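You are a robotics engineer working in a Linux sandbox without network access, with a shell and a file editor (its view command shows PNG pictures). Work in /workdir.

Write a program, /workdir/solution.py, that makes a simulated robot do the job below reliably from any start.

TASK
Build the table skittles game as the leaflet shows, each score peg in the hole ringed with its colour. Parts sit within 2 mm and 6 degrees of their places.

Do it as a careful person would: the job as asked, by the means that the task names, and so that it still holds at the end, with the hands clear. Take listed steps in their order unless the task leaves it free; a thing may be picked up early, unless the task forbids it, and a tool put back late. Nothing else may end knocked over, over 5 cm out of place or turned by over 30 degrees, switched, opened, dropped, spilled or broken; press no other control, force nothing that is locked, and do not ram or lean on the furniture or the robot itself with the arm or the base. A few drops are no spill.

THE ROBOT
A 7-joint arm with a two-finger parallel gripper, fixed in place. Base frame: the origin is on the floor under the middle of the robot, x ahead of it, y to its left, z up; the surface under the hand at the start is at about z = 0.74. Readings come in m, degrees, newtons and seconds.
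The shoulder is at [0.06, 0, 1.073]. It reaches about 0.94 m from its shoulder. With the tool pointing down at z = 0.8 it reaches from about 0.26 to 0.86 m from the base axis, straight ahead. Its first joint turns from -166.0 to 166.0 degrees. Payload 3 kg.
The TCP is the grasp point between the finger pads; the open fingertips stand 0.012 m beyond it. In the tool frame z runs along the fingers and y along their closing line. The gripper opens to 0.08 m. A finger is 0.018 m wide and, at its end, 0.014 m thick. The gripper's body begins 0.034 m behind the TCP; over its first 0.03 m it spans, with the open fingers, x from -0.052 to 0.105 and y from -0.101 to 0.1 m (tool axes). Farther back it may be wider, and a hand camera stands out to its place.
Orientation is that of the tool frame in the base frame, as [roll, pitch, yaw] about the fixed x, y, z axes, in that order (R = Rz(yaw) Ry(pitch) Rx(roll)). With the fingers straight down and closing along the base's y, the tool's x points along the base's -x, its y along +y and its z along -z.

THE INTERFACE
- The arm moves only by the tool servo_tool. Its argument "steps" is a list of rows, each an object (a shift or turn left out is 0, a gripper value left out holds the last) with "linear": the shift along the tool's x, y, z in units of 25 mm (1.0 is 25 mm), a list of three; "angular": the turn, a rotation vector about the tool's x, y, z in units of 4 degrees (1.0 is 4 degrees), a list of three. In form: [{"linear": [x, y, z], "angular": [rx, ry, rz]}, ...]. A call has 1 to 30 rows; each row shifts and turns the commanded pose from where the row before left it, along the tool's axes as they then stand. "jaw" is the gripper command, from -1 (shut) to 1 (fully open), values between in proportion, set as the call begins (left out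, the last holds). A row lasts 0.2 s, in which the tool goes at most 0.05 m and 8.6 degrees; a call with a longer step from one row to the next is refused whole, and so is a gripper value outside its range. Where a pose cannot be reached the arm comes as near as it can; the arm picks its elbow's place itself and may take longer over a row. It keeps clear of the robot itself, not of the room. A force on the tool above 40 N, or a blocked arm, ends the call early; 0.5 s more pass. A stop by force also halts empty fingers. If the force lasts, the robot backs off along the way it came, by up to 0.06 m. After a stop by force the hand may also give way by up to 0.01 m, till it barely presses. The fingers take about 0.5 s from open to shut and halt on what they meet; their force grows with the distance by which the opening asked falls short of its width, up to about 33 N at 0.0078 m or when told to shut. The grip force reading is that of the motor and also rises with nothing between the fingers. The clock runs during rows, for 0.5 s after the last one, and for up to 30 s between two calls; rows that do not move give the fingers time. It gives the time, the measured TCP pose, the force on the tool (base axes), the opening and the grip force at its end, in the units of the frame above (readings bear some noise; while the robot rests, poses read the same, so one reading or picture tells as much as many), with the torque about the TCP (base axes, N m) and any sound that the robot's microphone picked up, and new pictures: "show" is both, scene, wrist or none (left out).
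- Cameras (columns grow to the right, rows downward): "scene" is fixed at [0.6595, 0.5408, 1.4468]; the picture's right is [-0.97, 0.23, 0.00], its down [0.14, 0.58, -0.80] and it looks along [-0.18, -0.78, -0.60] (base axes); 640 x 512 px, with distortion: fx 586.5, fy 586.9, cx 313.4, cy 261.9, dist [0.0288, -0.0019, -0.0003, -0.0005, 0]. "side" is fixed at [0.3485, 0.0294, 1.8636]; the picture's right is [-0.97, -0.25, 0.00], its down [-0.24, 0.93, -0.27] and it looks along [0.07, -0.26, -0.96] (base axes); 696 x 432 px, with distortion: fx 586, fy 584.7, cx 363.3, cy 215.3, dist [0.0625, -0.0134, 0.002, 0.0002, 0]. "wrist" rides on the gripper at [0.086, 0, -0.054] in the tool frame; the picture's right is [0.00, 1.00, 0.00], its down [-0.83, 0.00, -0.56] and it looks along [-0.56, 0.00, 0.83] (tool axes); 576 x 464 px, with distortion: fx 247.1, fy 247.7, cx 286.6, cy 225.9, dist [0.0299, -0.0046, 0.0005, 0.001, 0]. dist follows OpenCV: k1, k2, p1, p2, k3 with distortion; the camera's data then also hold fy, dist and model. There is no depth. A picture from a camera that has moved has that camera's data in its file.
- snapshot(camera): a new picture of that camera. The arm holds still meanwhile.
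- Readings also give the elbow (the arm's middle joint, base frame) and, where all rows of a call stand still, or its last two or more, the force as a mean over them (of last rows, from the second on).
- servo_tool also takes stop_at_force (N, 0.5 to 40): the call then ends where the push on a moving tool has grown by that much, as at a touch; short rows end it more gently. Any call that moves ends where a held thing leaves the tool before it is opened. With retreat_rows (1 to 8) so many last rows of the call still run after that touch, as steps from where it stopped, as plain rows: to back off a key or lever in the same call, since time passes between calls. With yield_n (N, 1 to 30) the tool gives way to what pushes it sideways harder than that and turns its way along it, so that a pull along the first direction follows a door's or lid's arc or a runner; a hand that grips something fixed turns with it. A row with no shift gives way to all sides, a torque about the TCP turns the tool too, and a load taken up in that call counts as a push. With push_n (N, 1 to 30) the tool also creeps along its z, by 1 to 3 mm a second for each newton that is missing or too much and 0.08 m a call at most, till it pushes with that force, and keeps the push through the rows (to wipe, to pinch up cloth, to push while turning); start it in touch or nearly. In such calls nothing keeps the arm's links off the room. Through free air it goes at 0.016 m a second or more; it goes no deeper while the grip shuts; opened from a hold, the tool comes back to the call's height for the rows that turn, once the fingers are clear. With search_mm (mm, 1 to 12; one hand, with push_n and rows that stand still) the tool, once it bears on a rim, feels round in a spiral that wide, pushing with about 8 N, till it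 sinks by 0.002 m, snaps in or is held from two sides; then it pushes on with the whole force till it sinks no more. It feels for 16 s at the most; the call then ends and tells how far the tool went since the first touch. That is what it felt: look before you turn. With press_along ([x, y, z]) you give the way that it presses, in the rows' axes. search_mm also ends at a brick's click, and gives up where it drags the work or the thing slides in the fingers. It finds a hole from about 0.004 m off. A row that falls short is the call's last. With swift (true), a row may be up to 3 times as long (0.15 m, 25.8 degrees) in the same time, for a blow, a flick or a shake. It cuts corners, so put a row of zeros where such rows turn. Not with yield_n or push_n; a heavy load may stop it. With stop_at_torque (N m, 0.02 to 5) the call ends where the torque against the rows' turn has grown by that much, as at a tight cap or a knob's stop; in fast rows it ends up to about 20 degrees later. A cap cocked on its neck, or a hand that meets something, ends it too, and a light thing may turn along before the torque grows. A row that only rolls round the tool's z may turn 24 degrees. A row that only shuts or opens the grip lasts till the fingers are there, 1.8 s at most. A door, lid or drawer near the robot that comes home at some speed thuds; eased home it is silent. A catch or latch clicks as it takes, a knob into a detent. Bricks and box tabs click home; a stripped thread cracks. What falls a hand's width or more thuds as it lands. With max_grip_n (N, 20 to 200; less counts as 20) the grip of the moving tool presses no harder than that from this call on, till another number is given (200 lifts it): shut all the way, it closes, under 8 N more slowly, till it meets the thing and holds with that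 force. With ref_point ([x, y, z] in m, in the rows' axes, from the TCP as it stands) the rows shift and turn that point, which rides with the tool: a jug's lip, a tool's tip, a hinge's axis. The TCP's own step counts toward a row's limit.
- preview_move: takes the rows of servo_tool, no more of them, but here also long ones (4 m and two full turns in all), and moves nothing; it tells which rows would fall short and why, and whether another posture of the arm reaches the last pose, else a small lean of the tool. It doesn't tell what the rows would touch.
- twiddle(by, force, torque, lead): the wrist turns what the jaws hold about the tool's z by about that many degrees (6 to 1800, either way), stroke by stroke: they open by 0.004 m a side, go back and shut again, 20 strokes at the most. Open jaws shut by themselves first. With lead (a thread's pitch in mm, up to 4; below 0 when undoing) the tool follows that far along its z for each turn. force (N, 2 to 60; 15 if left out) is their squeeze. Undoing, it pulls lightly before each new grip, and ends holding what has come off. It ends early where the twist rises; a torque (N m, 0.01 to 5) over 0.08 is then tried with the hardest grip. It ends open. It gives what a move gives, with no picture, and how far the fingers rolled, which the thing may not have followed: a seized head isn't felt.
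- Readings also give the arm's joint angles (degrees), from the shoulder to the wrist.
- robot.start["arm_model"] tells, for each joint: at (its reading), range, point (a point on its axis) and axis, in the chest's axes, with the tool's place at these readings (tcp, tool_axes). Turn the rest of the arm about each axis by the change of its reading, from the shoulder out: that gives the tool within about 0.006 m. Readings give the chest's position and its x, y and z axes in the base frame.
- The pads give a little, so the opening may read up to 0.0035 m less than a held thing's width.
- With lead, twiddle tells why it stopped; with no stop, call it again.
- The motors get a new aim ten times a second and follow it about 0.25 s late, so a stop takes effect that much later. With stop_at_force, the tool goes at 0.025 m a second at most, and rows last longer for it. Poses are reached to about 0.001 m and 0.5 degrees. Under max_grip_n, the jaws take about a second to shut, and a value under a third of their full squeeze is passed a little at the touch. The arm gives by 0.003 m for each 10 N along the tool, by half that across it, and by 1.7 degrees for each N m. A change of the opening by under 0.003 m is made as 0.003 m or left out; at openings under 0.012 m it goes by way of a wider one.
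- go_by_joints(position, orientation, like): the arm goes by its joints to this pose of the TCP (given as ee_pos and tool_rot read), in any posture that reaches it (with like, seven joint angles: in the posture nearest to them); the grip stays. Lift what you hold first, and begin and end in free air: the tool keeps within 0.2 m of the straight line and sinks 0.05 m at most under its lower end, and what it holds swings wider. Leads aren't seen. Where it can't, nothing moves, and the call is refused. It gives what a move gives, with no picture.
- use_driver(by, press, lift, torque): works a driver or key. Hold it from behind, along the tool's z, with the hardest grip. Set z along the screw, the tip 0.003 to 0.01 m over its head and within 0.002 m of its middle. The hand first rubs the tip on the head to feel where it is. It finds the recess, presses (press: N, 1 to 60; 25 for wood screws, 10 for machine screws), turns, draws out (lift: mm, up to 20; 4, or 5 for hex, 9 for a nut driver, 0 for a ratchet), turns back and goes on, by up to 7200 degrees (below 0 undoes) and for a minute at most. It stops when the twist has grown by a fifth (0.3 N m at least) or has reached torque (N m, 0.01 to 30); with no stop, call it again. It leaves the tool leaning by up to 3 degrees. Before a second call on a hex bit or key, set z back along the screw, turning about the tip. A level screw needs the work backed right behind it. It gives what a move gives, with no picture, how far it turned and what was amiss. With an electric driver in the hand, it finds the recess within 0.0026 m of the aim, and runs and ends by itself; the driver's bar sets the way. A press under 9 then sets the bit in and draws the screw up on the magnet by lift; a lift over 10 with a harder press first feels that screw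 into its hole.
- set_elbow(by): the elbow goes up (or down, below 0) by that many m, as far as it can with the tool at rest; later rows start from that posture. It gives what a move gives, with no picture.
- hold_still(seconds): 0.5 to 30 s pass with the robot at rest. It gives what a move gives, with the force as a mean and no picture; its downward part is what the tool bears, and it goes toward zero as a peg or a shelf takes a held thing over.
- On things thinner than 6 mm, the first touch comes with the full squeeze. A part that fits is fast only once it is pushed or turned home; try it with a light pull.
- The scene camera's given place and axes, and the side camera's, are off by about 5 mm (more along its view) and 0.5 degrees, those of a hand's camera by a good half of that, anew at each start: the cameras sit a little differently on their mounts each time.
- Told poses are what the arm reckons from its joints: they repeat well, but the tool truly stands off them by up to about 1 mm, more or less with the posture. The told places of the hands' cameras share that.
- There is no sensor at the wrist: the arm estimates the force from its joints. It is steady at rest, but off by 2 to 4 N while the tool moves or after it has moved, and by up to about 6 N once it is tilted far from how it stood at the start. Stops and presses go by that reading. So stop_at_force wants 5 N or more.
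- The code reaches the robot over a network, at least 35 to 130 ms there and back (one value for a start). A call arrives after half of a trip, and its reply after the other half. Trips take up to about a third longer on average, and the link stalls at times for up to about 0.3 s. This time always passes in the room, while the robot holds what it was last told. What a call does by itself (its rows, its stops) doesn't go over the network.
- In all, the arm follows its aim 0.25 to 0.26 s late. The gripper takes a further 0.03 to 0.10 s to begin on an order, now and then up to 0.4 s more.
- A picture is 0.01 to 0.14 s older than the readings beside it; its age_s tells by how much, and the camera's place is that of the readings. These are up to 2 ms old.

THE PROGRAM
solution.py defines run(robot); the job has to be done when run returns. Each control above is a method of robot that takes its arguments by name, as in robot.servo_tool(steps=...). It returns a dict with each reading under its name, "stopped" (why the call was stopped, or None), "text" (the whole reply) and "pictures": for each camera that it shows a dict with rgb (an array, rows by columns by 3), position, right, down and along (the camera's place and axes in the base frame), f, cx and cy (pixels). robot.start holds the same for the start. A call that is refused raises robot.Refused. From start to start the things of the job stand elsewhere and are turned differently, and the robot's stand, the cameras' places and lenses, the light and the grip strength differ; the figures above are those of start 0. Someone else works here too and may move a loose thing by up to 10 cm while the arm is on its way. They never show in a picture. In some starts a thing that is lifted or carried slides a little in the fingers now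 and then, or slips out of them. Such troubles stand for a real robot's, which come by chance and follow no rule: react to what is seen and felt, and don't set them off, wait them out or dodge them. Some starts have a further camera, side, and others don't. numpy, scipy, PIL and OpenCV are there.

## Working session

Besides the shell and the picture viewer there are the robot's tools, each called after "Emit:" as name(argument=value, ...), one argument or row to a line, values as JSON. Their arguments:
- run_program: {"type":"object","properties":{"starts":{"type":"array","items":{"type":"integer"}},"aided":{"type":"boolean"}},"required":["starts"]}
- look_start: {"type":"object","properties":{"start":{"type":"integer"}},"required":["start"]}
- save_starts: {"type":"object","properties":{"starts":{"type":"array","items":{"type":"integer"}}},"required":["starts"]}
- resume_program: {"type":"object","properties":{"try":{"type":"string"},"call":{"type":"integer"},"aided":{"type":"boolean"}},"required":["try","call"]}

Start 0 reads:
time: 0.0
ee_pos: [0.1597, -0.5034, 1.0881]
tool_rot: [180.0, 0.0, -179.9]
wrist_force: [0.0, 0.0, 0.0]
torque: [0.0, 0.0, 0.0]
width: 0.0801
grasp_force: 0.1
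joint angles: [-77.2, -6.6, -1.5, 123.7, -0.2, 62.9, -78.7]
elbow: [0.0681, -0.0451, 1.396]
chest position: [0.0002, -0.0002, 1.0731]
chest axes: [[1.0, 0.0004, 0.0], [-0.0004, 1.0, 0.0], [0.0, 0.0, 1.0]]
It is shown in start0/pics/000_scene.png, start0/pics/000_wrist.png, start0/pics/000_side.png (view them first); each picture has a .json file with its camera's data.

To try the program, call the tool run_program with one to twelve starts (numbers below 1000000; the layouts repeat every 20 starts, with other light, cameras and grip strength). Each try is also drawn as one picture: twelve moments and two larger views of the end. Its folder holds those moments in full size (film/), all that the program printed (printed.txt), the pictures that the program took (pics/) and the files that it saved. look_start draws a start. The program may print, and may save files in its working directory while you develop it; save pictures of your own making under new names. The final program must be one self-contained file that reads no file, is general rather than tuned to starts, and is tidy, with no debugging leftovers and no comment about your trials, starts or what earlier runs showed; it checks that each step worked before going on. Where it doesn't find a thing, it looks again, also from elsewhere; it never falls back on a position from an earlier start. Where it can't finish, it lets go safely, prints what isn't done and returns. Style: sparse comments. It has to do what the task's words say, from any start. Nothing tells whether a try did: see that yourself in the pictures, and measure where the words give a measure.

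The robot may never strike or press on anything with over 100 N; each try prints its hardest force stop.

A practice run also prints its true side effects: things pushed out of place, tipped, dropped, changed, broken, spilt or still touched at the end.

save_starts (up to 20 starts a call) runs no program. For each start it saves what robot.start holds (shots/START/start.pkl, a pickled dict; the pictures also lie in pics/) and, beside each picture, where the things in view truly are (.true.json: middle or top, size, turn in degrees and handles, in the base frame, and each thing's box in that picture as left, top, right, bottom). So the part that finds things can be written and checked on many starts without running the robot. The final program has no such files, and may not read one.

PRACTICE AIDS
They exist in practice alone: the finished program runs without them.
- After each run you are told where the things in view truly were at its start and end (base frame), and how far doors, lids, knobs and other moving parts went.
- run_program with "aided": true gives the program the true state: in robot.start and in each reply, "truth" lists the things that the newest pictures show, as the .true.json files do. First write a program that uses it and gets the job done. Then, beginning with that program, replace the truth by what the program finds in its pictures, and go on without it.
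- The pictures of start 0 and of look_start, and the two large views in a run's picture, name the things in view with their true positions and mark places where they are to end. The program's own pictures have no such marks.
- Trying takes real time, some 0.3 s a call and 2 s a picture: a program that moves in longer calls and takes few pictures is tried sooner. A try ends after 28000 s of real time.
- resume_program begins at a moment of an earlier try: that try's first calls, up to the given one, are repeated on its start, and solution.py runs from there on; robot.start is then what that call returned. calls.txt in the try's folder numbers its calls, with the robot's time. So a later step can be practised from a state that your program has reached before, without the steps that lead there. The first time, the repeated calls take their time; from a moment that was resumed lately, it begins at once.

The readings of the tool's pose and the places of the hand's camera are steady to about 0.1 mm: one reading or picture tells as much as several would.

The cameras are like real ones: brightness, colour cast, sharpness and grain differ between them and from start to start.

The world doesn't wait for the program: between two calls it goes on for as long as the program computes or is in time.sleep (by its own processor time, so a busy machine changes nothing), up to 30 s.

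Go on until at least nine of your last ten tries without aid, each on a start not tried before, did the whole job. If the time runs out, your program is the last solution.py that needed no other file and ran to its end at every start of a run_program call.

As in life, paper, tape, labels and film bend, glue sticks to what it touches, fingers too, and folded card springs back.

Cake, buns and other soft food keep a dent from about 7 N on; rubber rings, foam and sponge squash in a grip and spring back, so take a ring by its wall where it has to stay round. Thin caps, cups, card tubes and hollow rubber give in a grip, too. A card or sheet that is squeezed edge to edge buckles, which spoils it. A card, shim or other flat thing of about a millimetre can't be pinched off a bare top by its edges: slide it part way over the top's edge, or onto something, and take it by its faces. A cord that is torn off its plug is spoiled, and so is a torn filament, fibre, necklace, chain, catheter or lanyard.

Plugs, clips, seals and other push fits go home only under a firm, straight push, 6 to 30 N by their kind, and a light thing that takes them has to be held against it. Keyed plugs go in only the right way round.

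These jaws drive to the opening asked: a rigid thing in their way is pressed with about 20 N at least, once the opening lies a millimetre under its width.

```bash
cd /workdir; ls -laR . | head -50; for f in start0/pics/*.json; do echo $f; cat $f; echo; done; nproc; python3 -V
```

```text
.:
total 16
drwxr-xr-x  4 agent agent 4096 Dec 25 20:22 .
drwxr-xr-x 22 root  root  4096 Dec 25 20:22 ..
drwxr-xr-x  2 agent agent 4096 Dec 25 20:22 pics
drwxr-xr-x  3 agent agent 4096 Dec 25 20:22 start0

./pics:
total 8
drwxr-xr-x 2 agent agent 4096 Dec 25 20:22 .
drwxr-xr-x 4 agent agent 4096 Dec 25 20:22 ..

./start0:
total 12
drwxr-xr-x 3 agent agent 4096 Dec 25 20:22 .
drwxr-xr-x 4 agent agent 4096 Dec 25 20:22 ..
drwxr-xr-x 2 agent agent 4096 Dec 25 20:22 pics

./start0/pics:
total 1344
drwxr-xr-x 2 agent agent   4096 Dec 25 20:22 .
drwxr-xr-x 3 agent agent   4096 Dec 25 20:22 ..
-rw-r--r-- 1 agent agent    275 Jan  1  1970 000_scene.json
-rw-r--r-- 1 agent agent 488575 Jan  1  1970 000_scene.png
-rw-r--r-- 1 agent agent    276 Jan  1  1970 000_side.json
-rw-r--r-- 1 agent agent 448611 Jan  1  1970 000_side.png
-rw-r--r-- 1 agent agent    273 Jan  1  1970 000_wrist.json
-rw-r--r-- 1 agent agent 409738 Jan  1  1970 000_wrist.png
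start0/pics/000_scene.json
{"position": [0.6595, 0.5408, 1.4468], "right": [-0.9739, 0.2271, 0.0], "down": [0.1354, 0.5804, -0.803], "along": [-0.1824, -0.782, -0.596], "f": 586.5, "cx": 313.4, "cy": 261.9, "fy": 586.9, "dist": [0.0288, -0.0019, -0.0003, -0.0005, 0], "model": "radial", "age_s": 0.041}
start0/pics/000_side.json
{"position": [0.3485, 0.0294, 1.8636], "right": [-0.9683, -0.2499, 0.0], "down": [-0.2409, 0.9335, -0.2657], "along": [0.0664, -0.2572, -0.9641], "f": 586.0, "cx": 363.3, "cy": 215.3, "fy": 584.7, "dist": [0.0625, -0.0134, 0.002, 0.0002, 0], "model": "radial", "age_s": 0.027}
start0/pics/000_wrist.json
{"position": [0.0739, -0.5028, 1.1428], "right": [-0.0011, 1.0, 0.0013], "down": [0.8266, 0.0002, 0.5628], "along": [0.5628, 0.0017, -0.8266], "f": 247.1, "cx": 286.6, "cy": 225.9, "fy": 247.7, "dist": [0.0299, -0.0046, 0.0005, 0.001, 0], "model": "radial", "age_s": 0.034}
2
Python 3.13.15
```

View /workdir/start0/pics/000_scene.png

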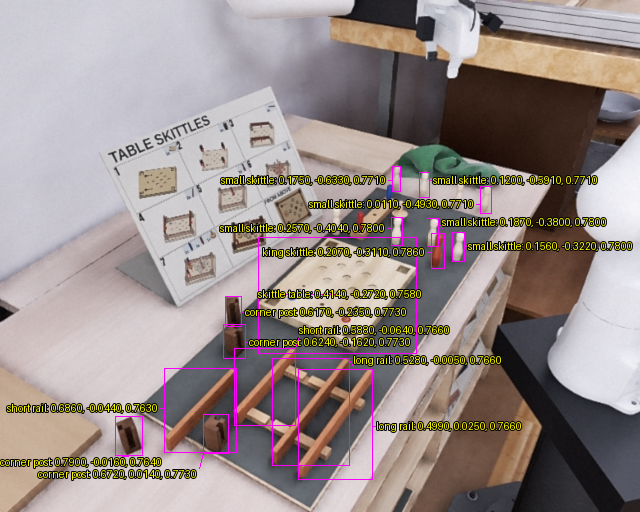

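View /workdir/start0/pics/000_wrist.png

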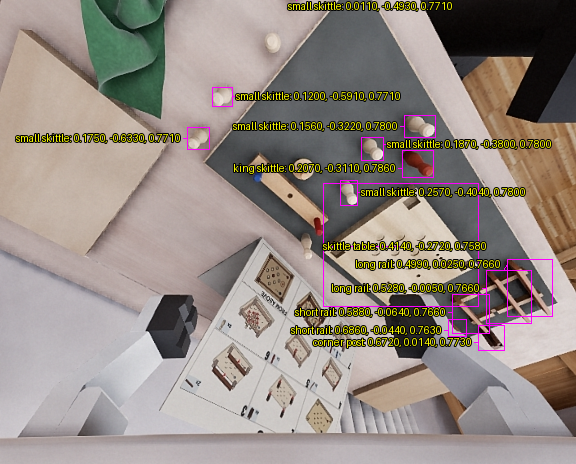

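View /workdir/start0/pics/000_side.png

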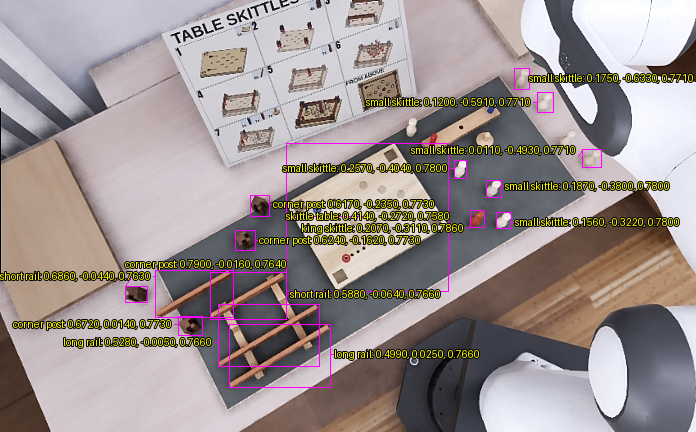

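Emit:
save_starts(
  starts=[0,1,2,3,4,5,6,7,8,9,10,11,12,13,14,15,16,17,18,19],
)

```text
shots/0: start.pkl, pics/000_scene.true.json, pics/000_wrist.true.json, pics/000_side.true.json
shots/1: start.pkl, pics/000_scene.true.json, pics/000_wrist.true.json, pics/000_side.true.json
shots/2: start.pkl, pics/000_scene.true.json, pics/000_wrist.true.json, pics/000_side.true.json
shots/3: start.pkl, pics/000_scene.true.json, pics/000_wrist.true.json, pics/000_side.true.json
shots/4: start.pkl, pics/000_scene.true.json, pics/000_wrist.true.json, pics/000_side.true.json
shots/5: start.pkl, pics/000_scene.true.json, pics/000_wrist.true.json, pics/000_side.true.json
shots/6: start.pkl, pics/000_scene.true.json, pics/000_wrist.true.json, pics/000_side.true.json
shots/7: start.pkl, pics/000_scene.true.json, pics/000_wrist.true.json, pics/000_side.true.json
shots/8: start.pkl, pics/000_scene.true.json, pics/000_wrist.true.json, pics/000_side.true.json
shots/9: start.pkl, pics/000_scene.true.json, pics/000_wrist.true.json, pics/000_side.true.json
shots/10: start.pkl, pics/000_scene.true.json, pics/000_wrist.true.json, pics/000_side.true.json
shots/11: start.pkl, pics/000_scene.true.json, pics/000_wrist.true.json, pics/000_side.true.json
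shots/12: start.pkl, pics/000_scene.true.json, pics/000_wrist.true.json, pics/000_side.true.json
shots/13: start.pkl, pics/000_scene.true.json, pics/000_wrist.true.json, pics/000_side.true.json
shots/14: start.pkl, pics/000_scene.true.json, pics/000_wrist.true.json, pics/000_side.true.json
shots/15: start.pkl, pics/000_scene.true.json, pics/000_wrist.true.json, pics/000_side.true.json
shots/16: start.pkl, pics/000_scene.true.json, pics/000_wrist.true.json, pics/000_side.true.json
shots/17: start.pkl, pics/000_scene.true.json, pics/000_wrist.true.json, pics/000_side.true.json
shots/18: start.pkl, pics/000_scene.true.json, pics/000_wrist.true.json, pics/000_side.true.json
shots/19: start.pkl, pics/000_scene.true.json, pics/000_wrist.true.json, pics/000_side.true.json
```

```bash
cd /workdir; ls -R shots/0; cat shots/0/pics/000_scene.true.json; echo; python3 -c "
import pickle
d=pickle.load(open('shots/0/start.pkl','rb'))
for k,v in d.items():
    if k=='pictures':
        for c,p in v.items(): print(c,{a:(b if a!='rgb' else b.shape) for a,b in p.items()})
    else: print(k,v)
"; pip list 2>/dev/null; free -g
```

```text
shots/0:
pics
start.pkl

shots/0/pics:
000_scene.json
000_scene.png
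000_scene.true.json
000_side.json
000_side.png
000_side.true.json
000_wrist.json
000_wrist.png
000_wrist.true.json
{"time_s": 0.0, "things": [{"name": "skittle table", "centre": [0.414, -0.272, 0.758], "size": [0.248, 0.198, 0.018], "yaw": -135.0, "tilt": 0, "foot_top_z": [0.749, 0.767], "box": [258, 237, 416, 353]}, {"name": "corner post", "centre": [0.79, -0.016, 0.764], "size": [0.022, 0.022, 0.048], "yaw": 18.0, "tilt": 0, "foot_top_z": [0.74, 0.788], "box": [115, 416, 142, 455]}, {"name": "corner post", "centre": [0.672, 0.014, 0.773], "size": [0.022, 0.022, 0.048], "yaw": 140.0, "tilt": 0, "foot_top_z": [0.749, 0.797], "box": [203, 414, 228, 453]}, {"name": "corner post", "centre": [0.624, -0.162, 0.773], "size": [0.022, 0.022, 0.048], "yaw": 133.0, "tilt": 0, "foot_top_z": [0.749, 0.797], "box": [223, 324, 245, 358]}, {"name": "corner post", "centre": [0.617, -0.235, 0.773], "size": [0.022, 0.022, 0.048], "yaw": 82.0, "tilt": 0, "foot_top_z": [0.749, 0.797], "box": [225, 296, 241, 326]}, {"name": "long rail", "centre": [0.499, 0.025, 0.766], "size": [0.199, 0.008, 0.028], "yaw": -135.0, "tilt": 0, "foot_top_z": [0.752, 0.78], "box": [298, 369, 372, 479]}, {"name": "short rail", "centre": [0.686, -0.044, 0.763], "size": [0.149, 0.008, 0.028], "yaw": 46.0, "tilt": 0, "foot_top_z": [0.749, 0.777], "box": [164, 368, 236, 452]}, {"name": "long rail", "centre": [0.528, -0.005, 0.766], "size": [0.199, 0.008, 0.028], "yaw": -135.0, "tilt": 0, "foot_top_z": [0.752, 0.78], "box": [272, 358, 349, 465]}, {"name": "short rail", "centre": [0.588, -0.064, 0.766], "size": [0.149, 0.008, 0.028], "yaw": -135.0, "tilt": 0, "foot_top_z": [0.752, 0.78], "box": [234, 348, 295, 425]}, {"name": "small skittle", "centre": [0.156, -0.322, 0.78], "size": [0.02, 0.02, 0.062], "yaw": -163.0,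 "tilt": 0, "foot_top_z": [0.749, 0.811], "box": [452, 232, 464, 261]}, {"name": "small skittle", "centre": [0.257, -0.404, 0.78], "size": [0.02, 0.02, 0.062], "yaw": 66.0, "tilt": 0, "foot_top_z": [0.749, 0.811], "box": [391, 217, 402, 245]}, {"name": "small skittle", "centre": [0.12, -0.591, 0.771], "size": [0.02, 0.02, 0.062], "yaw": 107.0, "tilt": 0, "foot_top_z": [0.74, 0.802], "box": [419, 172, 429, 197]}, {"name": "small skittle", "centre": [0.011, -0.493, 0.771], "size": [0.02, 0.02, 0.062], "yaw": 180.0, "tilt": 0, "foot_top_z": [0.74, 0.802], "box": [480, 186, 491, 213]}, {"name": "king skittle", "centre": [0.207, -0.311, 0.786], "size": [0.02, 0.02, 0.073], "yaw": 67.0, "tilt": 0, "foot_top_z": [0.749, 0.822], "box": [431, 233, 444, 268]}, {"name": "small skittle", "centre": [0.175, -0.633, 0.771], "size": [0.02, 0.02, 0.062], "yaw": -109.0, "tilt": 0, "foot_top_z": [0.74, 0.802], "box": [392, 166, 400, 191]}, {"name": "small skittle", "centre": [0.187, -0.38, 0.78], "size": [0.02, 0.02, 0.062], "yaw": 30.0, "tilt": 0, "foot_top_z": [0.749, 0.811], "box": [427, 218, 438, 246]}]}
stopped None
text time: 0.0
ee_pos: [0.1597, -0.5034, 1.0881]
tool_rot: [180.0, 0.0, -179.9]
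wrist_force: [0.0, 0.0, 0.0]
torque: [0.0, 0.0, 0.0]
width: 0.0801
grasp_force: 0.1
joint angles: [-77.2, -6.6, -1.5, 123.7, -0.2, 62.9, -78.7]
elbow: [0.0681, -0.0451, 1.396]
chest position: [0.0002, -0.0002, 1.0731]
chest axes: [[1.0, 0.0004, 0.0], [-0.0004, 1.0, 0.0], [0.0, 0.0, 1.0]]
time 0.0
ee_pos [0.1597, -0.5034, 1.0881]
tool_rot [180.0, 0.0, -179.9]
wrist_force [0.0, 0.0, 0.0]
torque [0.0, 0.0, 0.0]
width 0.0801
grasp_force 0.1
joint angles [-77.2, -6.6, -1.5, 123.7, -0.2, 62.9, -78.7]
elbow [0.0681, -0.0451, 1.396]
chest position [0.0002, -0.0002, 1.0731]
chest axes [[1.0, 0.0004, 0.0], [-0.0004, 1.0, 0.0], [0.0, 0.0, 1.0]]
scene {'position': array([0.6595, 0.5408, 1.4468]), 'right': array([-0.9739,  0.2271,  0.    ]), 'down': array([ 0.1354,  0.5804, -0.803 ]), 'along': array([-0.1824, -0.782 , -0.596 ]), 'f': 586.5, 'cx': 313.4, 'cy': 261.9, 'fy': 586.9, 'dist': array([ 0.0288, -0.0019, -0.0003, -0.0005,  0.    ]), 'model': 'radial', 'age_s': 0.041, 'rgb': (512, 640, 3)}
wrist {'position': array([ 0.0739, -0.5028,  1.1428]), 'right': array([-0.0011,  1.    ,  0.0013]), 'down': array([8.266e-01, 2.000e-04, 5.628e-01]), 'along': array([ 0.5628,  0.0017, -0.8266]), 'f': 247.1, 'cx': 286.6, 'cy': 225.9, 'fy': 247.7, 'dist': array([ 0.0299, -0.0046,  0.0005,  0.001 ,  0.    ]), 'model': 'radial', 'age_s': 0.034, 'rgb': (464, 576, 3)}
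side {'position': array([0.3485, 0.0294, 1.8636]), 'right': array([-0.9683, -0.2499,  0.    ]), 'down': array([-0.2409,  0.9335, -0.2657]), 'along': array([ 0.0664, -0.2572, -0.9641]), 'f': 586.0, 'cx': 363.3, 'cy': 215.3, 'fy': 584.7, 'dist': array([ 0.0625, -0.0134,  0.002 ,  0.0002,  0.    ]), 'model': 'radial', 'age_s': 0.027, 'rgb': (432, 696, 3)}
arm_model {'at': [-77.25, -6.6, -1.53, 123.68, -0.21, 62.9, -78.72], 'range': [[-164.0, 164.0], [-99.0, 99.0], [-164.0, 164.0], [6.0, 174.0], [-164.0, 164.0], [-33.0, 179.0], [-209.0, 119.0]], 'point': [[0.06, 0.0, 0.0], [0.06, 0.0, 0.0], [0.052, 0.0354, 0.3139], [0.0679, -0.045, 0.3234], [0.1422, -0.4171, 0.222], [0.1422, -0.4171, 0.222], [0.1594, -0.5034, 0.115]], 'axis': [[0.0, 0.0, 1.0], [0.9753, 0.2207, 0.0], [-0.0254, 0.1121, 0.9934], [0.9808, 0.1948, 0.0031], [0.1748, -0.873, -0.4553], [0.9805, 0.1965, -0.0002], [-0.0002, -0.0003, -1.0]], 'slides': [False, False, False, False, False, False, False], 'tcp': [0.1594, -0.5034, 0.015], 'tool_axes': [[-1.0, -0.0009, 0.0002], [-0.0009, 1.0, -0.0003], [-0.0002, -0.0003, -1.0]]}
               total        used        free      shared  buff/cache   available
Mem:               3           0           3           0           0           3
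Swap:              0           0           0
```

```bash
cd /workdir; python3 -c "
import json,glob
for s in range(20):
    seen={}
    for c in ['scene','side','wrist']:
        try: t=json.load(open(f'shots/{s}/pics/000_{c}.true.json'))['things']
        except: print('no',c); continue
        for o in t: seen[(o['name'],tuple(o['centre']))]=o
    print('---',s, len(seen))
    for k,o in sorted(seen.items()):
        if s<3 or o['name'] not in('small skittle','corner post'): print('  ',o['name'],o['centre'],o['size'],o['yaw'],o['tilt'],o['foot_top_z'],{a:b for a,b in o.items() if a not in ('name','centre','size','yaw','tilt','foot_top_z','box')})
"; python3 -c "import numpy,scipy,cv2,PIL;print(numpy.__version__,scipy.__version__,cv2.__version__,PIL.__version__)"; python3 -c "import torch" ; python3 -c "import matplotlib"; python3 -c "import sklearn"; which gcc g++ cc
```

```text
--- 0 16
   corner post [0.617, -0.235, 0.773] [0.022, 0.022, 0.048] 82.0 0 [0.749, 0.797] {}
   corner post [0.624, -0.162, 0.773] [0.022, 0.022, 0.048] 133.0 0 [0.749, 0.797] {}
   corner post [0.672, 0.014, 0.773] [0.022, 0.022, 0.048] 140.0 0 [0.749, 0.797] {}
   corner post [0.79, -0.016, 0.764] [0.022, 0.022, 0.048] 18.0 0 [0.74, 0.788] {}
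   king skittle [0.207, -0.311, 0.786] [0.02, 0.02, 0.073] 67.0 0 [0.749, 0.822] {}
   long rail [0.499, 0.025, 0.766] [0.199, 0.008, 0.028] -135.0 0 [0.752, 0.78] {}
   long rail [0.528, -0.005, 0.766] [0.199, 0.008, 0.028] -135.0 0 [0.752, 0.78] {}
   short rail [0.588, -0.064, 0.766] [0.149, 0.008, 0.028] -135.0 0 [0.752, 0.78] {}
   short rail [0.686, -0.044, 0.763] [0.149, 0.008, 0.028] 46.0 0 [0.749, 0.777] {}
   skittle table [0.414, -0.272, 0.758] [0.248, 0.198, 0.018] -135.0 0 [0.749, 0.767] {}
   small skittle [0.011, -0.493, 0.771] [0.02, 0.02, 0.062] 180.0 0 [0.74, 0.802] {}
   small skittle [0.12, -0.591, 0.771] [0.02, 0.02, 0.062] 107.0 0 [0.74, 0.802] {}
   small skittle [0.156, -0.322, 0.78] [0.02, 0.02, 0.062] -163.0 0 [0.749, 0.811] {}
   small skittle [0.175, -0.633, 0.771] [0.02, 0.02, 0.062] -109.0 0 [0.74, 0.802] {}
   small skittle [0.187, -0.38, 0.78] [0.02, 0.02, 0.062] 30.0 0 [0.749, 0.811] {}
   small skittle [0.257, -0.404, 0.78] [0.02, 0.02, 0.062] 66.0 0 [0.749, 0.811] {}
--- 1 16
   corner post [0.53, 0.608, 0.773] [0.022, 0.022, 0.048] 91.0 0 [0.749, 0.797] {}
   corner post [0.611, 0.591, 0.773] [0.022, 0.022, 0.048] 160.0 0 [0.749, 0.797] {}
   corner post [0.689, 0.518, 0.773] [0.022, 0.022, 0.048] -160.0 0 [0.749, 0.797] {}
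   corner post [0.707, 0.603, 0.773] [0.022, 0.022, 0.048] -141.0 0 [0.749, 0.797] {}
   king skittle [0.679, 0.048, 0.786] [0.02, 0.02, 0.073] -60.0 0 [0.749, 0.822] {}
   long rail [0.435, 0.52, 0.766] [0.199, 0.008, 0.028] -90.0 0 [0.752, 0.78] {}
   long rail [0.477, 0.52, 0.766] [0.199, 0.008, 0.028] -90.0 0 [0.752, 0.78] {}
   short rail [0.561, 0.52, 0.766] [0.149, 0.008, 0.028] -90.0 0 [0.752, 0.78] {}
   short rail [0.62, 0.679, 0.759] [0.149, 0.008, 0.028] -32.0 8 [0.74, 0.779] {}
   skittle table [0.585, 0.25, 0.758] [0.248, 0.198, 0.018] -90.0 0 [0.749, 0.767] {}
   small skittle [0.405, -0.091, 0.78] [0.02, 0.02, 0.062] 104.0 0 [0.749, 0.811] {}
   small skittle [0.406, -0.138, 0.78] [0.02, 0.02, 0.062] 174.0 0 [0.749, 0.811] {}
   small skittle [0.504, -0.062, 0.78] [0.02, 0.02, 0.062] -59.0 0 [0.749, 0.811] {}
   small skittle [0.526, 0.072, 0.78] [0.02, 0.02, 0.062] -151.0 0 [0.749, 0.811] {}
   small skittle [0.548, -0.194, 0.771] [0.02, 0.02, 0.062] 110.0 0 [0.74, 0.802] {}
   small skittle [0.62, -0.045, 0.78] [0.02, 0.02, 0.062] -3.0 0 [0.749, 0.811] {}
--- 2 16
   corner post [0.018, 0.722, 0.773] [0.022, 0.022, 0.048] -70.0 0 [0.749, 0.797] {}
   corner post [0.046, 0.793, 0.764] [0.022, 0.022, 0.048] 120.0 0 [0.74, 0.788] {}
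   corner post [0.107, 0.39, 0.773] [0.022, 0.022, 0.048] -122.0 0 [0.749, 0.797] {}
   corner post [0.203, 0.685, 0.773] [0.022, 0.022, 0.048] -41.0 0 [0.749, 0.797] {}
   king skittle [0.419, 0.326, 0.786] [0.02, 0.02, 0.073] 55.0 0 [0.749, 0.822] {}
   long rail [0.011, 0.534, 0.766] [0.199, 0.008, 0.028] -45.0 0 [0.752, 0.78] {}
   long rail [0.04, 0.564, 0.766] [0.199, 0.008, 0.028] -45.0 0 [0.752, 0.78] {}
   short rail [0.07, 0.593, 0.766] [0.149, 0.008, 0.028] -45.0 0 [0.752, 0.78] {}
   short rail [0.105, 0.728, 0.763] [0.149, 0.008, 0.028] -129.0 0 [0.749, 0.777] {}
   skittle table [0.308, 0.449, 0.758] [0.248, 0.198, 0.018] -45.0 0 [0.749, 0.767] {}
   small skittle [0.366, 0.232, 0.78] [0.02, 0.02, 0.062] -56.0 0 [0.749, 0.811] {}
   small skittle [0.501, 0.02, 0.771] [0.02, 0.02, 0.062] 32.0 0 [0.74, 0.802] {}
   small skittle [0.543, 0.163, 0.78] [0.02, 0.02, 0.062] -106.0 0 [0.749, 0.811] {}
   small skittle [0.619, 0.306, 0.78] [0.02, 0.02, 0.062] 78.0 0 [0.749, 0.811] {}
   small skittle [0.624, 0.221, 0.78] [0.02, 0.02, 0.062] 27.0 0 [0.749, 0.811] {}
   small skittle [0.627, 0.159, 0.771] [0.02, 0.02, 0.062] -66.0 0 [0.74, 0.802] {}
--- 3 16
   king skittle [0.456, 0.286, 0.786] [0.02, 0.02, 0.073] -137.0 0 [0.749, 0.822] {}
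   long rail [-0.005, 0.51, 0.763] [0.199, 0.008, 0.028] 140.0 0 [0.749, 0.777] {}
   long rail [0.07, 0.68, 0.763] [0.199, 0.008, 0.028] -133.0 0 [0.749, 0.777] {}
   short rail [0.105, 0.558, 0.766] [0.149, 0.008, 0.028] -45.0 0 [0.752, 0.78] {}
   short rail [0.173, 0.579, 0.763] [0.149, 0.008, 0.028] -29.0 0 [0.749, 0.777] {}
   skittle table [0.343, 0.414, 0.758] [0.248, 0.198, 0.018] -45.0 0 [0.749, 0.767] {}
--- 4 16
   king skittle [0.662, 0.132, 0.786] [0.02, 0.02, 0.073] -122.0 0 [0.749, 0.822] {}
   long rail [0.252, 0.351, 0.766] [0.199, 0.008, 0.028] -45.0 0 [0.752, 0.78] {}
   long rail [0.33, 0.438, 0.763] [0.199, 0.008, 0.028] 140.0 0 [0.749, 0.777] {}
   short rail [0.282, 0.381, 0.766] [0.149, 0.008, 0.028] -45.0 0 [0.752, 0.78] {}
   short rail [0.289, 0.583, 0.754] [0.149, 0.008, 0.028] 47.0 0 [0.74, 0.768] {}
   skittle table [0.52, 0.237, 0.758] [0.248, 0.198, 0.018] -45.0 0 [0.749, 0.767] {}
--- 5 16
   king skittle [0.426, 0.317, 0.786] [0.02, 0.02, 0.073] 90.0 0 [0.749, 0.822] {}
   long rail [0.046, 0.569, 0.766] [0.199, 0.008, 0.028] -45.0 0 [0.752, 0.78] {}
   long rail [0.076, 0.599, 0.766] [0.199, 0.008, 0.028] -45.0 0 [0.752, 0.78] {}
   short rail [0.105, 0.629, 0.766] [0.149, 0.008, 0.028] -45.0 0 [0.752, 0.78] {}
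   short rail [0.135, 0.658, 0.766] [0.149, 0.008, 0.028] -45.0 0 [0.752, 0.78] {}
   skittle table [0.343, 0.484, 0.758] [0.248, 0.198, 0.018] -45.0 0 [0.749, 0.767] {}
--- 6 16
   king skittle [0.605, 0.447, 0.786] [0.02, 0.02, 0.073] 8.0 0 [0.749, 0.822] {}
   long rail [0.117, 0.569, 0.766] [0.199, 0.008, 0.028] -45.0 0 [0.752, 0.78] {}
   long rail [0.146, 0.599, 0.766] [0.199, 0.008, 0.028] -45.0 0 [0.752, 0.78] {}
   short rail [0.143, 0.827, 0.744] [0.149, 0.008, 0.028] 29.0 90 [0.74, 0.748] {}
   short rail [0.176, 0.629, 0.766] [0.149, 0.008, 0.028] -45.0 0 [0.752, 0.78] {}
   skittle table [0.414, 0.484, 0.758] [0.248, 0.198, 0.018] -45.0 0 [0.749, 0.767] {}
--- 7 16
   king skittle [0.479, 0.39, 0.786] [0.02, 0.02, 0.073] 50.0 0 [0.749, 0.822] {}
   long rail [0.081, 0.605, 0.766] [0.199, 0.008, 0.028] -45.0 0 [0.752, 0.78] {}
   long rail [0.111, 0.634, 0.766] [0.199, 0.008, 0.028] -45.0 0 [0.752, 0.78] {}
   short rail [0.137, 0.819, 0.763] [0.149, 0.008, 0.028] 49.0 0 [0.749, 0.777] {}
   short rail [0.141, 0.664, 0.766] [0.149, 0.008, 0.028] -45.0 0 [0.752, 0.78] {}
   skittle table [0.378, 0.52, 0.758] [0.248, 0.198, 0.018] -45.0 0 [0.749, 0.767] {}
--- 8 16
   king skittle [0.332, -0.557, 0.786] [0.02, 0.02, 0.073] 36.0 0 [0.749, 0.822] {}
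   long rail [0.491, -0.052, 0.766] [0.199, 0.008, 0.028] -135.0 0 [0.752, 0.78] {}
   long rail [0.521, -0.081, 0.766] [0.199, 0.008, 0.028] -135.0 0 [0.752, 0.78] {}
   short rail [0.581, -0.14, 0.766] [0.149, 0.008, 0.028] -135.0 0 [0.752, 0.78] {}
   short rail [0.66, -0.24, 0.763] [0.149, 0.008, 0.028] 39.0 0 [0.749, 0.777] {}
   skittle table [0.409, -0.35, 0.758] [0.248, 0.198, 0.018] -135.0 0 [0.749, 0.767] {}
--- 9 16
   king skittle [0.303, 0.271, 0.786] [0.02, 0.02, 0.073] -156.0 0 [0.749, 0.822] {}
   long rail [0.046, 0.569, 0.766] [0.199, 0.008, 0.028] -45.0 0 [0.752, 0.78] {}
   long rail [0.076, 0.599, 0.766] [0.199, 0.008, 0.028] -45.0 0 [0.752, 0.78] {}
   short rail [0.026, 0.755, 0.744] [0.149, 0.008, 0.028] -137.0 90 [0.74, 0.748] {}
   short rail [0.08, 0.653, 0.766] [0.149, 0.008, 0.028] 134.0 2 [0.749, 0.782] {}
   skittle table [0.343, 0.484, 0.758] [0.248, 0.198, 0.018] -45.0 0 [0.749, 0.767] {}
--- 10 16
   king skittle [0.441, 0.327, 0.786] [0.02, 0.02, 0.073] -131.0 0 [0.749, 0.822] {}
   long rail [-0.027, 0.619, 0.763] [0.199, 0.008, 0.028] 126.0 0 [0.749, 0.777] {}
   long rail [0.076, 0.599, 0.766] [0.199, 0.008, 0.028] -45.0 0 [0.752, 0.78] {}
   short rail [0.105, 0.629, 0.766] [0.149, 0.008, 0.028] -45.0 0 [0.752, 0.78] {}
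   short rail [0.145, 0.757, 0.763] [0.149, 0.008, 0.028] 46.0 0 [0.749, 0.777] {}
   skittle table [0.343, 0.484, 0.758] [0.248, 0.198, 0.018] -45.0 0 [0.749, 0.767] {}
--- 11 16
   king skittle [0.622, 0.449, 0.786] [0.02, 0.02, 0.073] -106.0 0 [0.749, 0.822] {}
   long rail [0.117, 0.569, 0.766] [0.199, 0.008, 0.028] -45.0 0 [0.752, 0.78] {}
   long rail [0.146, 0.599, 0.766] [0.199, 0.008, 0.028] -45.0 0 [0.752, 0.78] {}
   short rail [0.176, 0.629, 0.766] [0.149, 0.008, 0.028] -45.0 0 [0.752, 0.78] {}
   short rail [0.206, 0.658, 0.766] [0.149, 0.008, 0.028] -45.0 0 [0.752, 0.78] {}
   skittle table [0.414, 0.484, 0.758] [0.248, 0.198, 0.018] -45.0 0 [0.749, 0.767] {}
--- 12 16
   king skittle [0.254, -0.374, 0.786] [0.02, 0.02, 0.073] 54.0 0 [0.749, 0.822] {}
   long rail [0.499, 0.025, 0.766] [0.199, 0.008, 0.028] -135.0 0 [0.752, 0.78] {}
   long rail [0.528, -0.005, 0.766] [0.199, 0.008, 0.028] -135.0 0 [0.752, 0.78] {}
   short rail [0.588, -0.064, 0.766] [0.149, 0.008, 0.028] -135.0 0 [0.752, 0.78] {}
   short rail [0.707, -0.003, 0.763] [0.149, 0.008, 0.028] 42.0 0 [0.749, 0.777] {}
   skittle table [0.414, -0.272, 0.758] [0.248, 0.198, 0.018] -135.0 0 [0.749, 0.767] {}
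--- 13 16
   king skittle [0.486, 0.248, 0.786] [0.02, 0.02, 0.073] 86.0 0 [0.749, 0.822] {}
   long rail [0.081, 0.463, 0.766] [0.199, 0.008, 0.028] -45.0 0 [0.752, 0.78] {}
   long rail [0.111, 0.493, 0.766] [0.199, 0.008, 0.028] -45.0 0 [0.752, 0.78] {}
   short rail [0.141, 0.523, 0.766] [0.149, 0.008, 0.028] -45.0 0 [0.752, 0.78] {}
   short rail [0.142, 0.747, 0.754] [0.149, 0.008, 0.028] 34.0 0 [0.74, 0.768] {}
   skittle table [0.378, 0.378, 0.758] [0.248, 0.198, 0.018] -45.0 0 [0.749, 0.767] {}
--- 14 16
   king skittle [0.595, 0.363, 0.786] [0.02, 0.02, 0.073] 145.0 0 [0.749, 0.822] {}
   long rail [0.081, 0.534, 0.766] [0.199, 0.008, 0.028] -45.0 0 [0.752, 0.78] {}
   long rail [0.111, 0.564, 0.766] [0.199, 0.008, 0.028] -45.0 0 [0.752, 0.78] {}
   short rail [0.171, 0.623, 0.766] [0.149, 0.008, 0.028] -45.0 0 [0.752, 0.78] {}
   short rail [0.186, 0.721, 0.763] [0.149, 0.008, 0.028] -88.0 0 [0.749, 0.777] {}
   skittle table [0.378, 0.449, 0.758] [0.248, 0.198, 0.018] -45.0 0 [0.749, 0.767] {}
--- 15 16
   king skittle [0.655, 0.024, 0.786] [0.02, 0.02, 0.073] -145.0 0 [0.749, 0.822] {}
   long rail [0.385, 0.47, 0.766] [0.199, 0.008, 0.028] -90.0 0 [0.752, 0.78] {}
   long rail [0.427, 0.47, 0.766] [0.199, 0.008, 0.028] -90.0 0 [0.752, 0.78] {}
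   short rail [0.359, 0.494, 0.763] [0.149, 0.008, 0.028] 95.0 0 [0.749, 0.777] {}
   short rail [0.543, 0.456, 0.763] [0.149, 0.008, 0.028] -87.0 0 [0.749, 0.777] {}
   skittle table [0.535, 0.2, 0.758] [0.248, 0.198, 0.018] -90.0 0 [0.749, 0.767] {}
--- 16 16
   king skittle [0.723, 0.258, 0.786] [0.02, 0.02, 0.073] 81.0 0 [0.749, 0.822] {}
   long rail [0.292, 0.473, 0.766] [0.199, 0.008, 0.028] -46.0 0 [0.752, 0.78] {}
   long rail [0.322, 0.503, 0.766] [0.199, 0.008, 0.028] -46.0 0 [0.752, 0.78] {}
   short rail [0.294, 0.682, 0.75] [0.149, 0.008, 0.028] 70.0 97 [0.74, 0.761] {}
   short rail [0.353, 0.532, 0.766] [0.149, 0.008, 0.028] -46.0 0 [0.752, 0.78] {}
   skittle table [0.587, 0.382, 0.758] [0.248, 0.198, 0.018] -46.0 0 [0.749, 0.767] {}
--- 17 16
   king skittle [0.519, 0.379, 0.786] [0.02, 0.02, 0.073] -113.0 0 [0.749, 0.822] {}
   long rail [0.011, 0.534, 0.766] [0.199, 0.008, 0.028] -45.0 0 [0.752, 0.78] {}
   long rail [0.04, 0.564, 0.766] [0.199, 0.008, 0.028] -45.0 0 [0.752, 0.78] {}
   short rail [0.07, 0.593, 0.766] [0.149, 0.008, 0.028] -45.0 0 [0.752, 0.78] {}
   short rail [0.1, 0.623, 0.766] [0.149, 0.008, 0.028] -45.0 0 [0.752, 0.78] {}
   skittle table [0.308, 0.449, 0.758] [0.248, 0.198, 0.018] -45.0 0 [0.749, 0.767] {}
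--- 18 16
   king skittle [0.303, 0.026, 0.786] [0.02, 0.02, 0.073] 1.0 0 [0.749, 0.822] {}
   long rail [0.377, 0.37, 0.766] [0.199, 0.008, 0.028] -90.0 0 [0.752, 0.78] {}
   long rail [0.514, 0.407, 0.763] [0.199, 0.008, 0.028] 98.0 0 [0.749, 0.777] {}
   short rail [0.419, 0.37, 0.766] [0.149, 0.008, 0.028] -90.0 0 [0.752, 0.78] {}
   short rail [0.461, 0.37, 0.766] [0.149, 0.008, 0.028] -90.0 0 [0.752, 0.78] {}
   skittle table [0.485, 0.1, 0.758] [0.248, 0.198, 0.018] -90.0 0 [0.749, 0.767] {}
--- 19 16
   king skittle [0.511, 0.381, 0.786] [0.02, 0.02, 0.073] -6.0 0 [0.749, 0.822] {}
   long rail [0.011, 0.534, 0.766] [0.199, 0.008, 0.028] -45.0 0 [0.752, 0.78] {}
   long rail [0.04, 0.564, 0.766] [0.199, 0.008, 0.028] -45.0 0 [0.752, 0.78] {}
   short rail [0.07, 0.593, 0.766] [0.149, 0.008, 0.028] -45.0 0 [0.752, 0.78] {}
   short rail [0.113, 0.657, 0.763] [0.149, 0.008, 0.028] -34.0 0 [0.749, 0.777] {}
   skittle table [0.308, 0.449, 0.758] [0.248, 0.198, 0.018] -45.0 0 [0.749, 0.767] {}
2.3.5 1.16.1 4.12.0 12.3.0Traceback (most recent call last):
  File "<string>", line 1, in <module>
    import torch
ModuleNotFoundError: No module named 'torch'
Traceback (most recent call last):
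  File "<string>", line 1, in <module>
    import matplotlib
ModuleNotFoundError: No module named 'matplotlib'
Traceback (most recent call last):
  File "<string>", line 1, in <module>
    import sklearn
ModuleNotFoundError: No module named 'sklearn'
which: no gcc in (/usr/local/sbin:/usr/local/bin:/usr/sbin:/usr/bin:/sbin:/bin)
which: no g++ in (/usr/local/sbin:/usr/local/bin:/usr/sbin:/usr/bin:/sbin:/bin)
which: no cc in (/usr/local/sbin:/usr/local/bin:/usr/sbin:/usr/bin:/sbin:/bin)
```

```bash
cd /workdir; mkdir -p v; python3 -c "
from PIL import Image
a=Image.open('shots/0/pics/000_scene.png').crop((90,80,500,512)).resize((410*3,432*3),Image.LANCZOS); a.save('v/a.png')
a=Image.open('shots/0/pics/000_side.png').crop((110,0,620,432)).resize((510*3,432*3),Image.LANCZOS); a.save('v/b.png')
"
```

```text
(no output)
```

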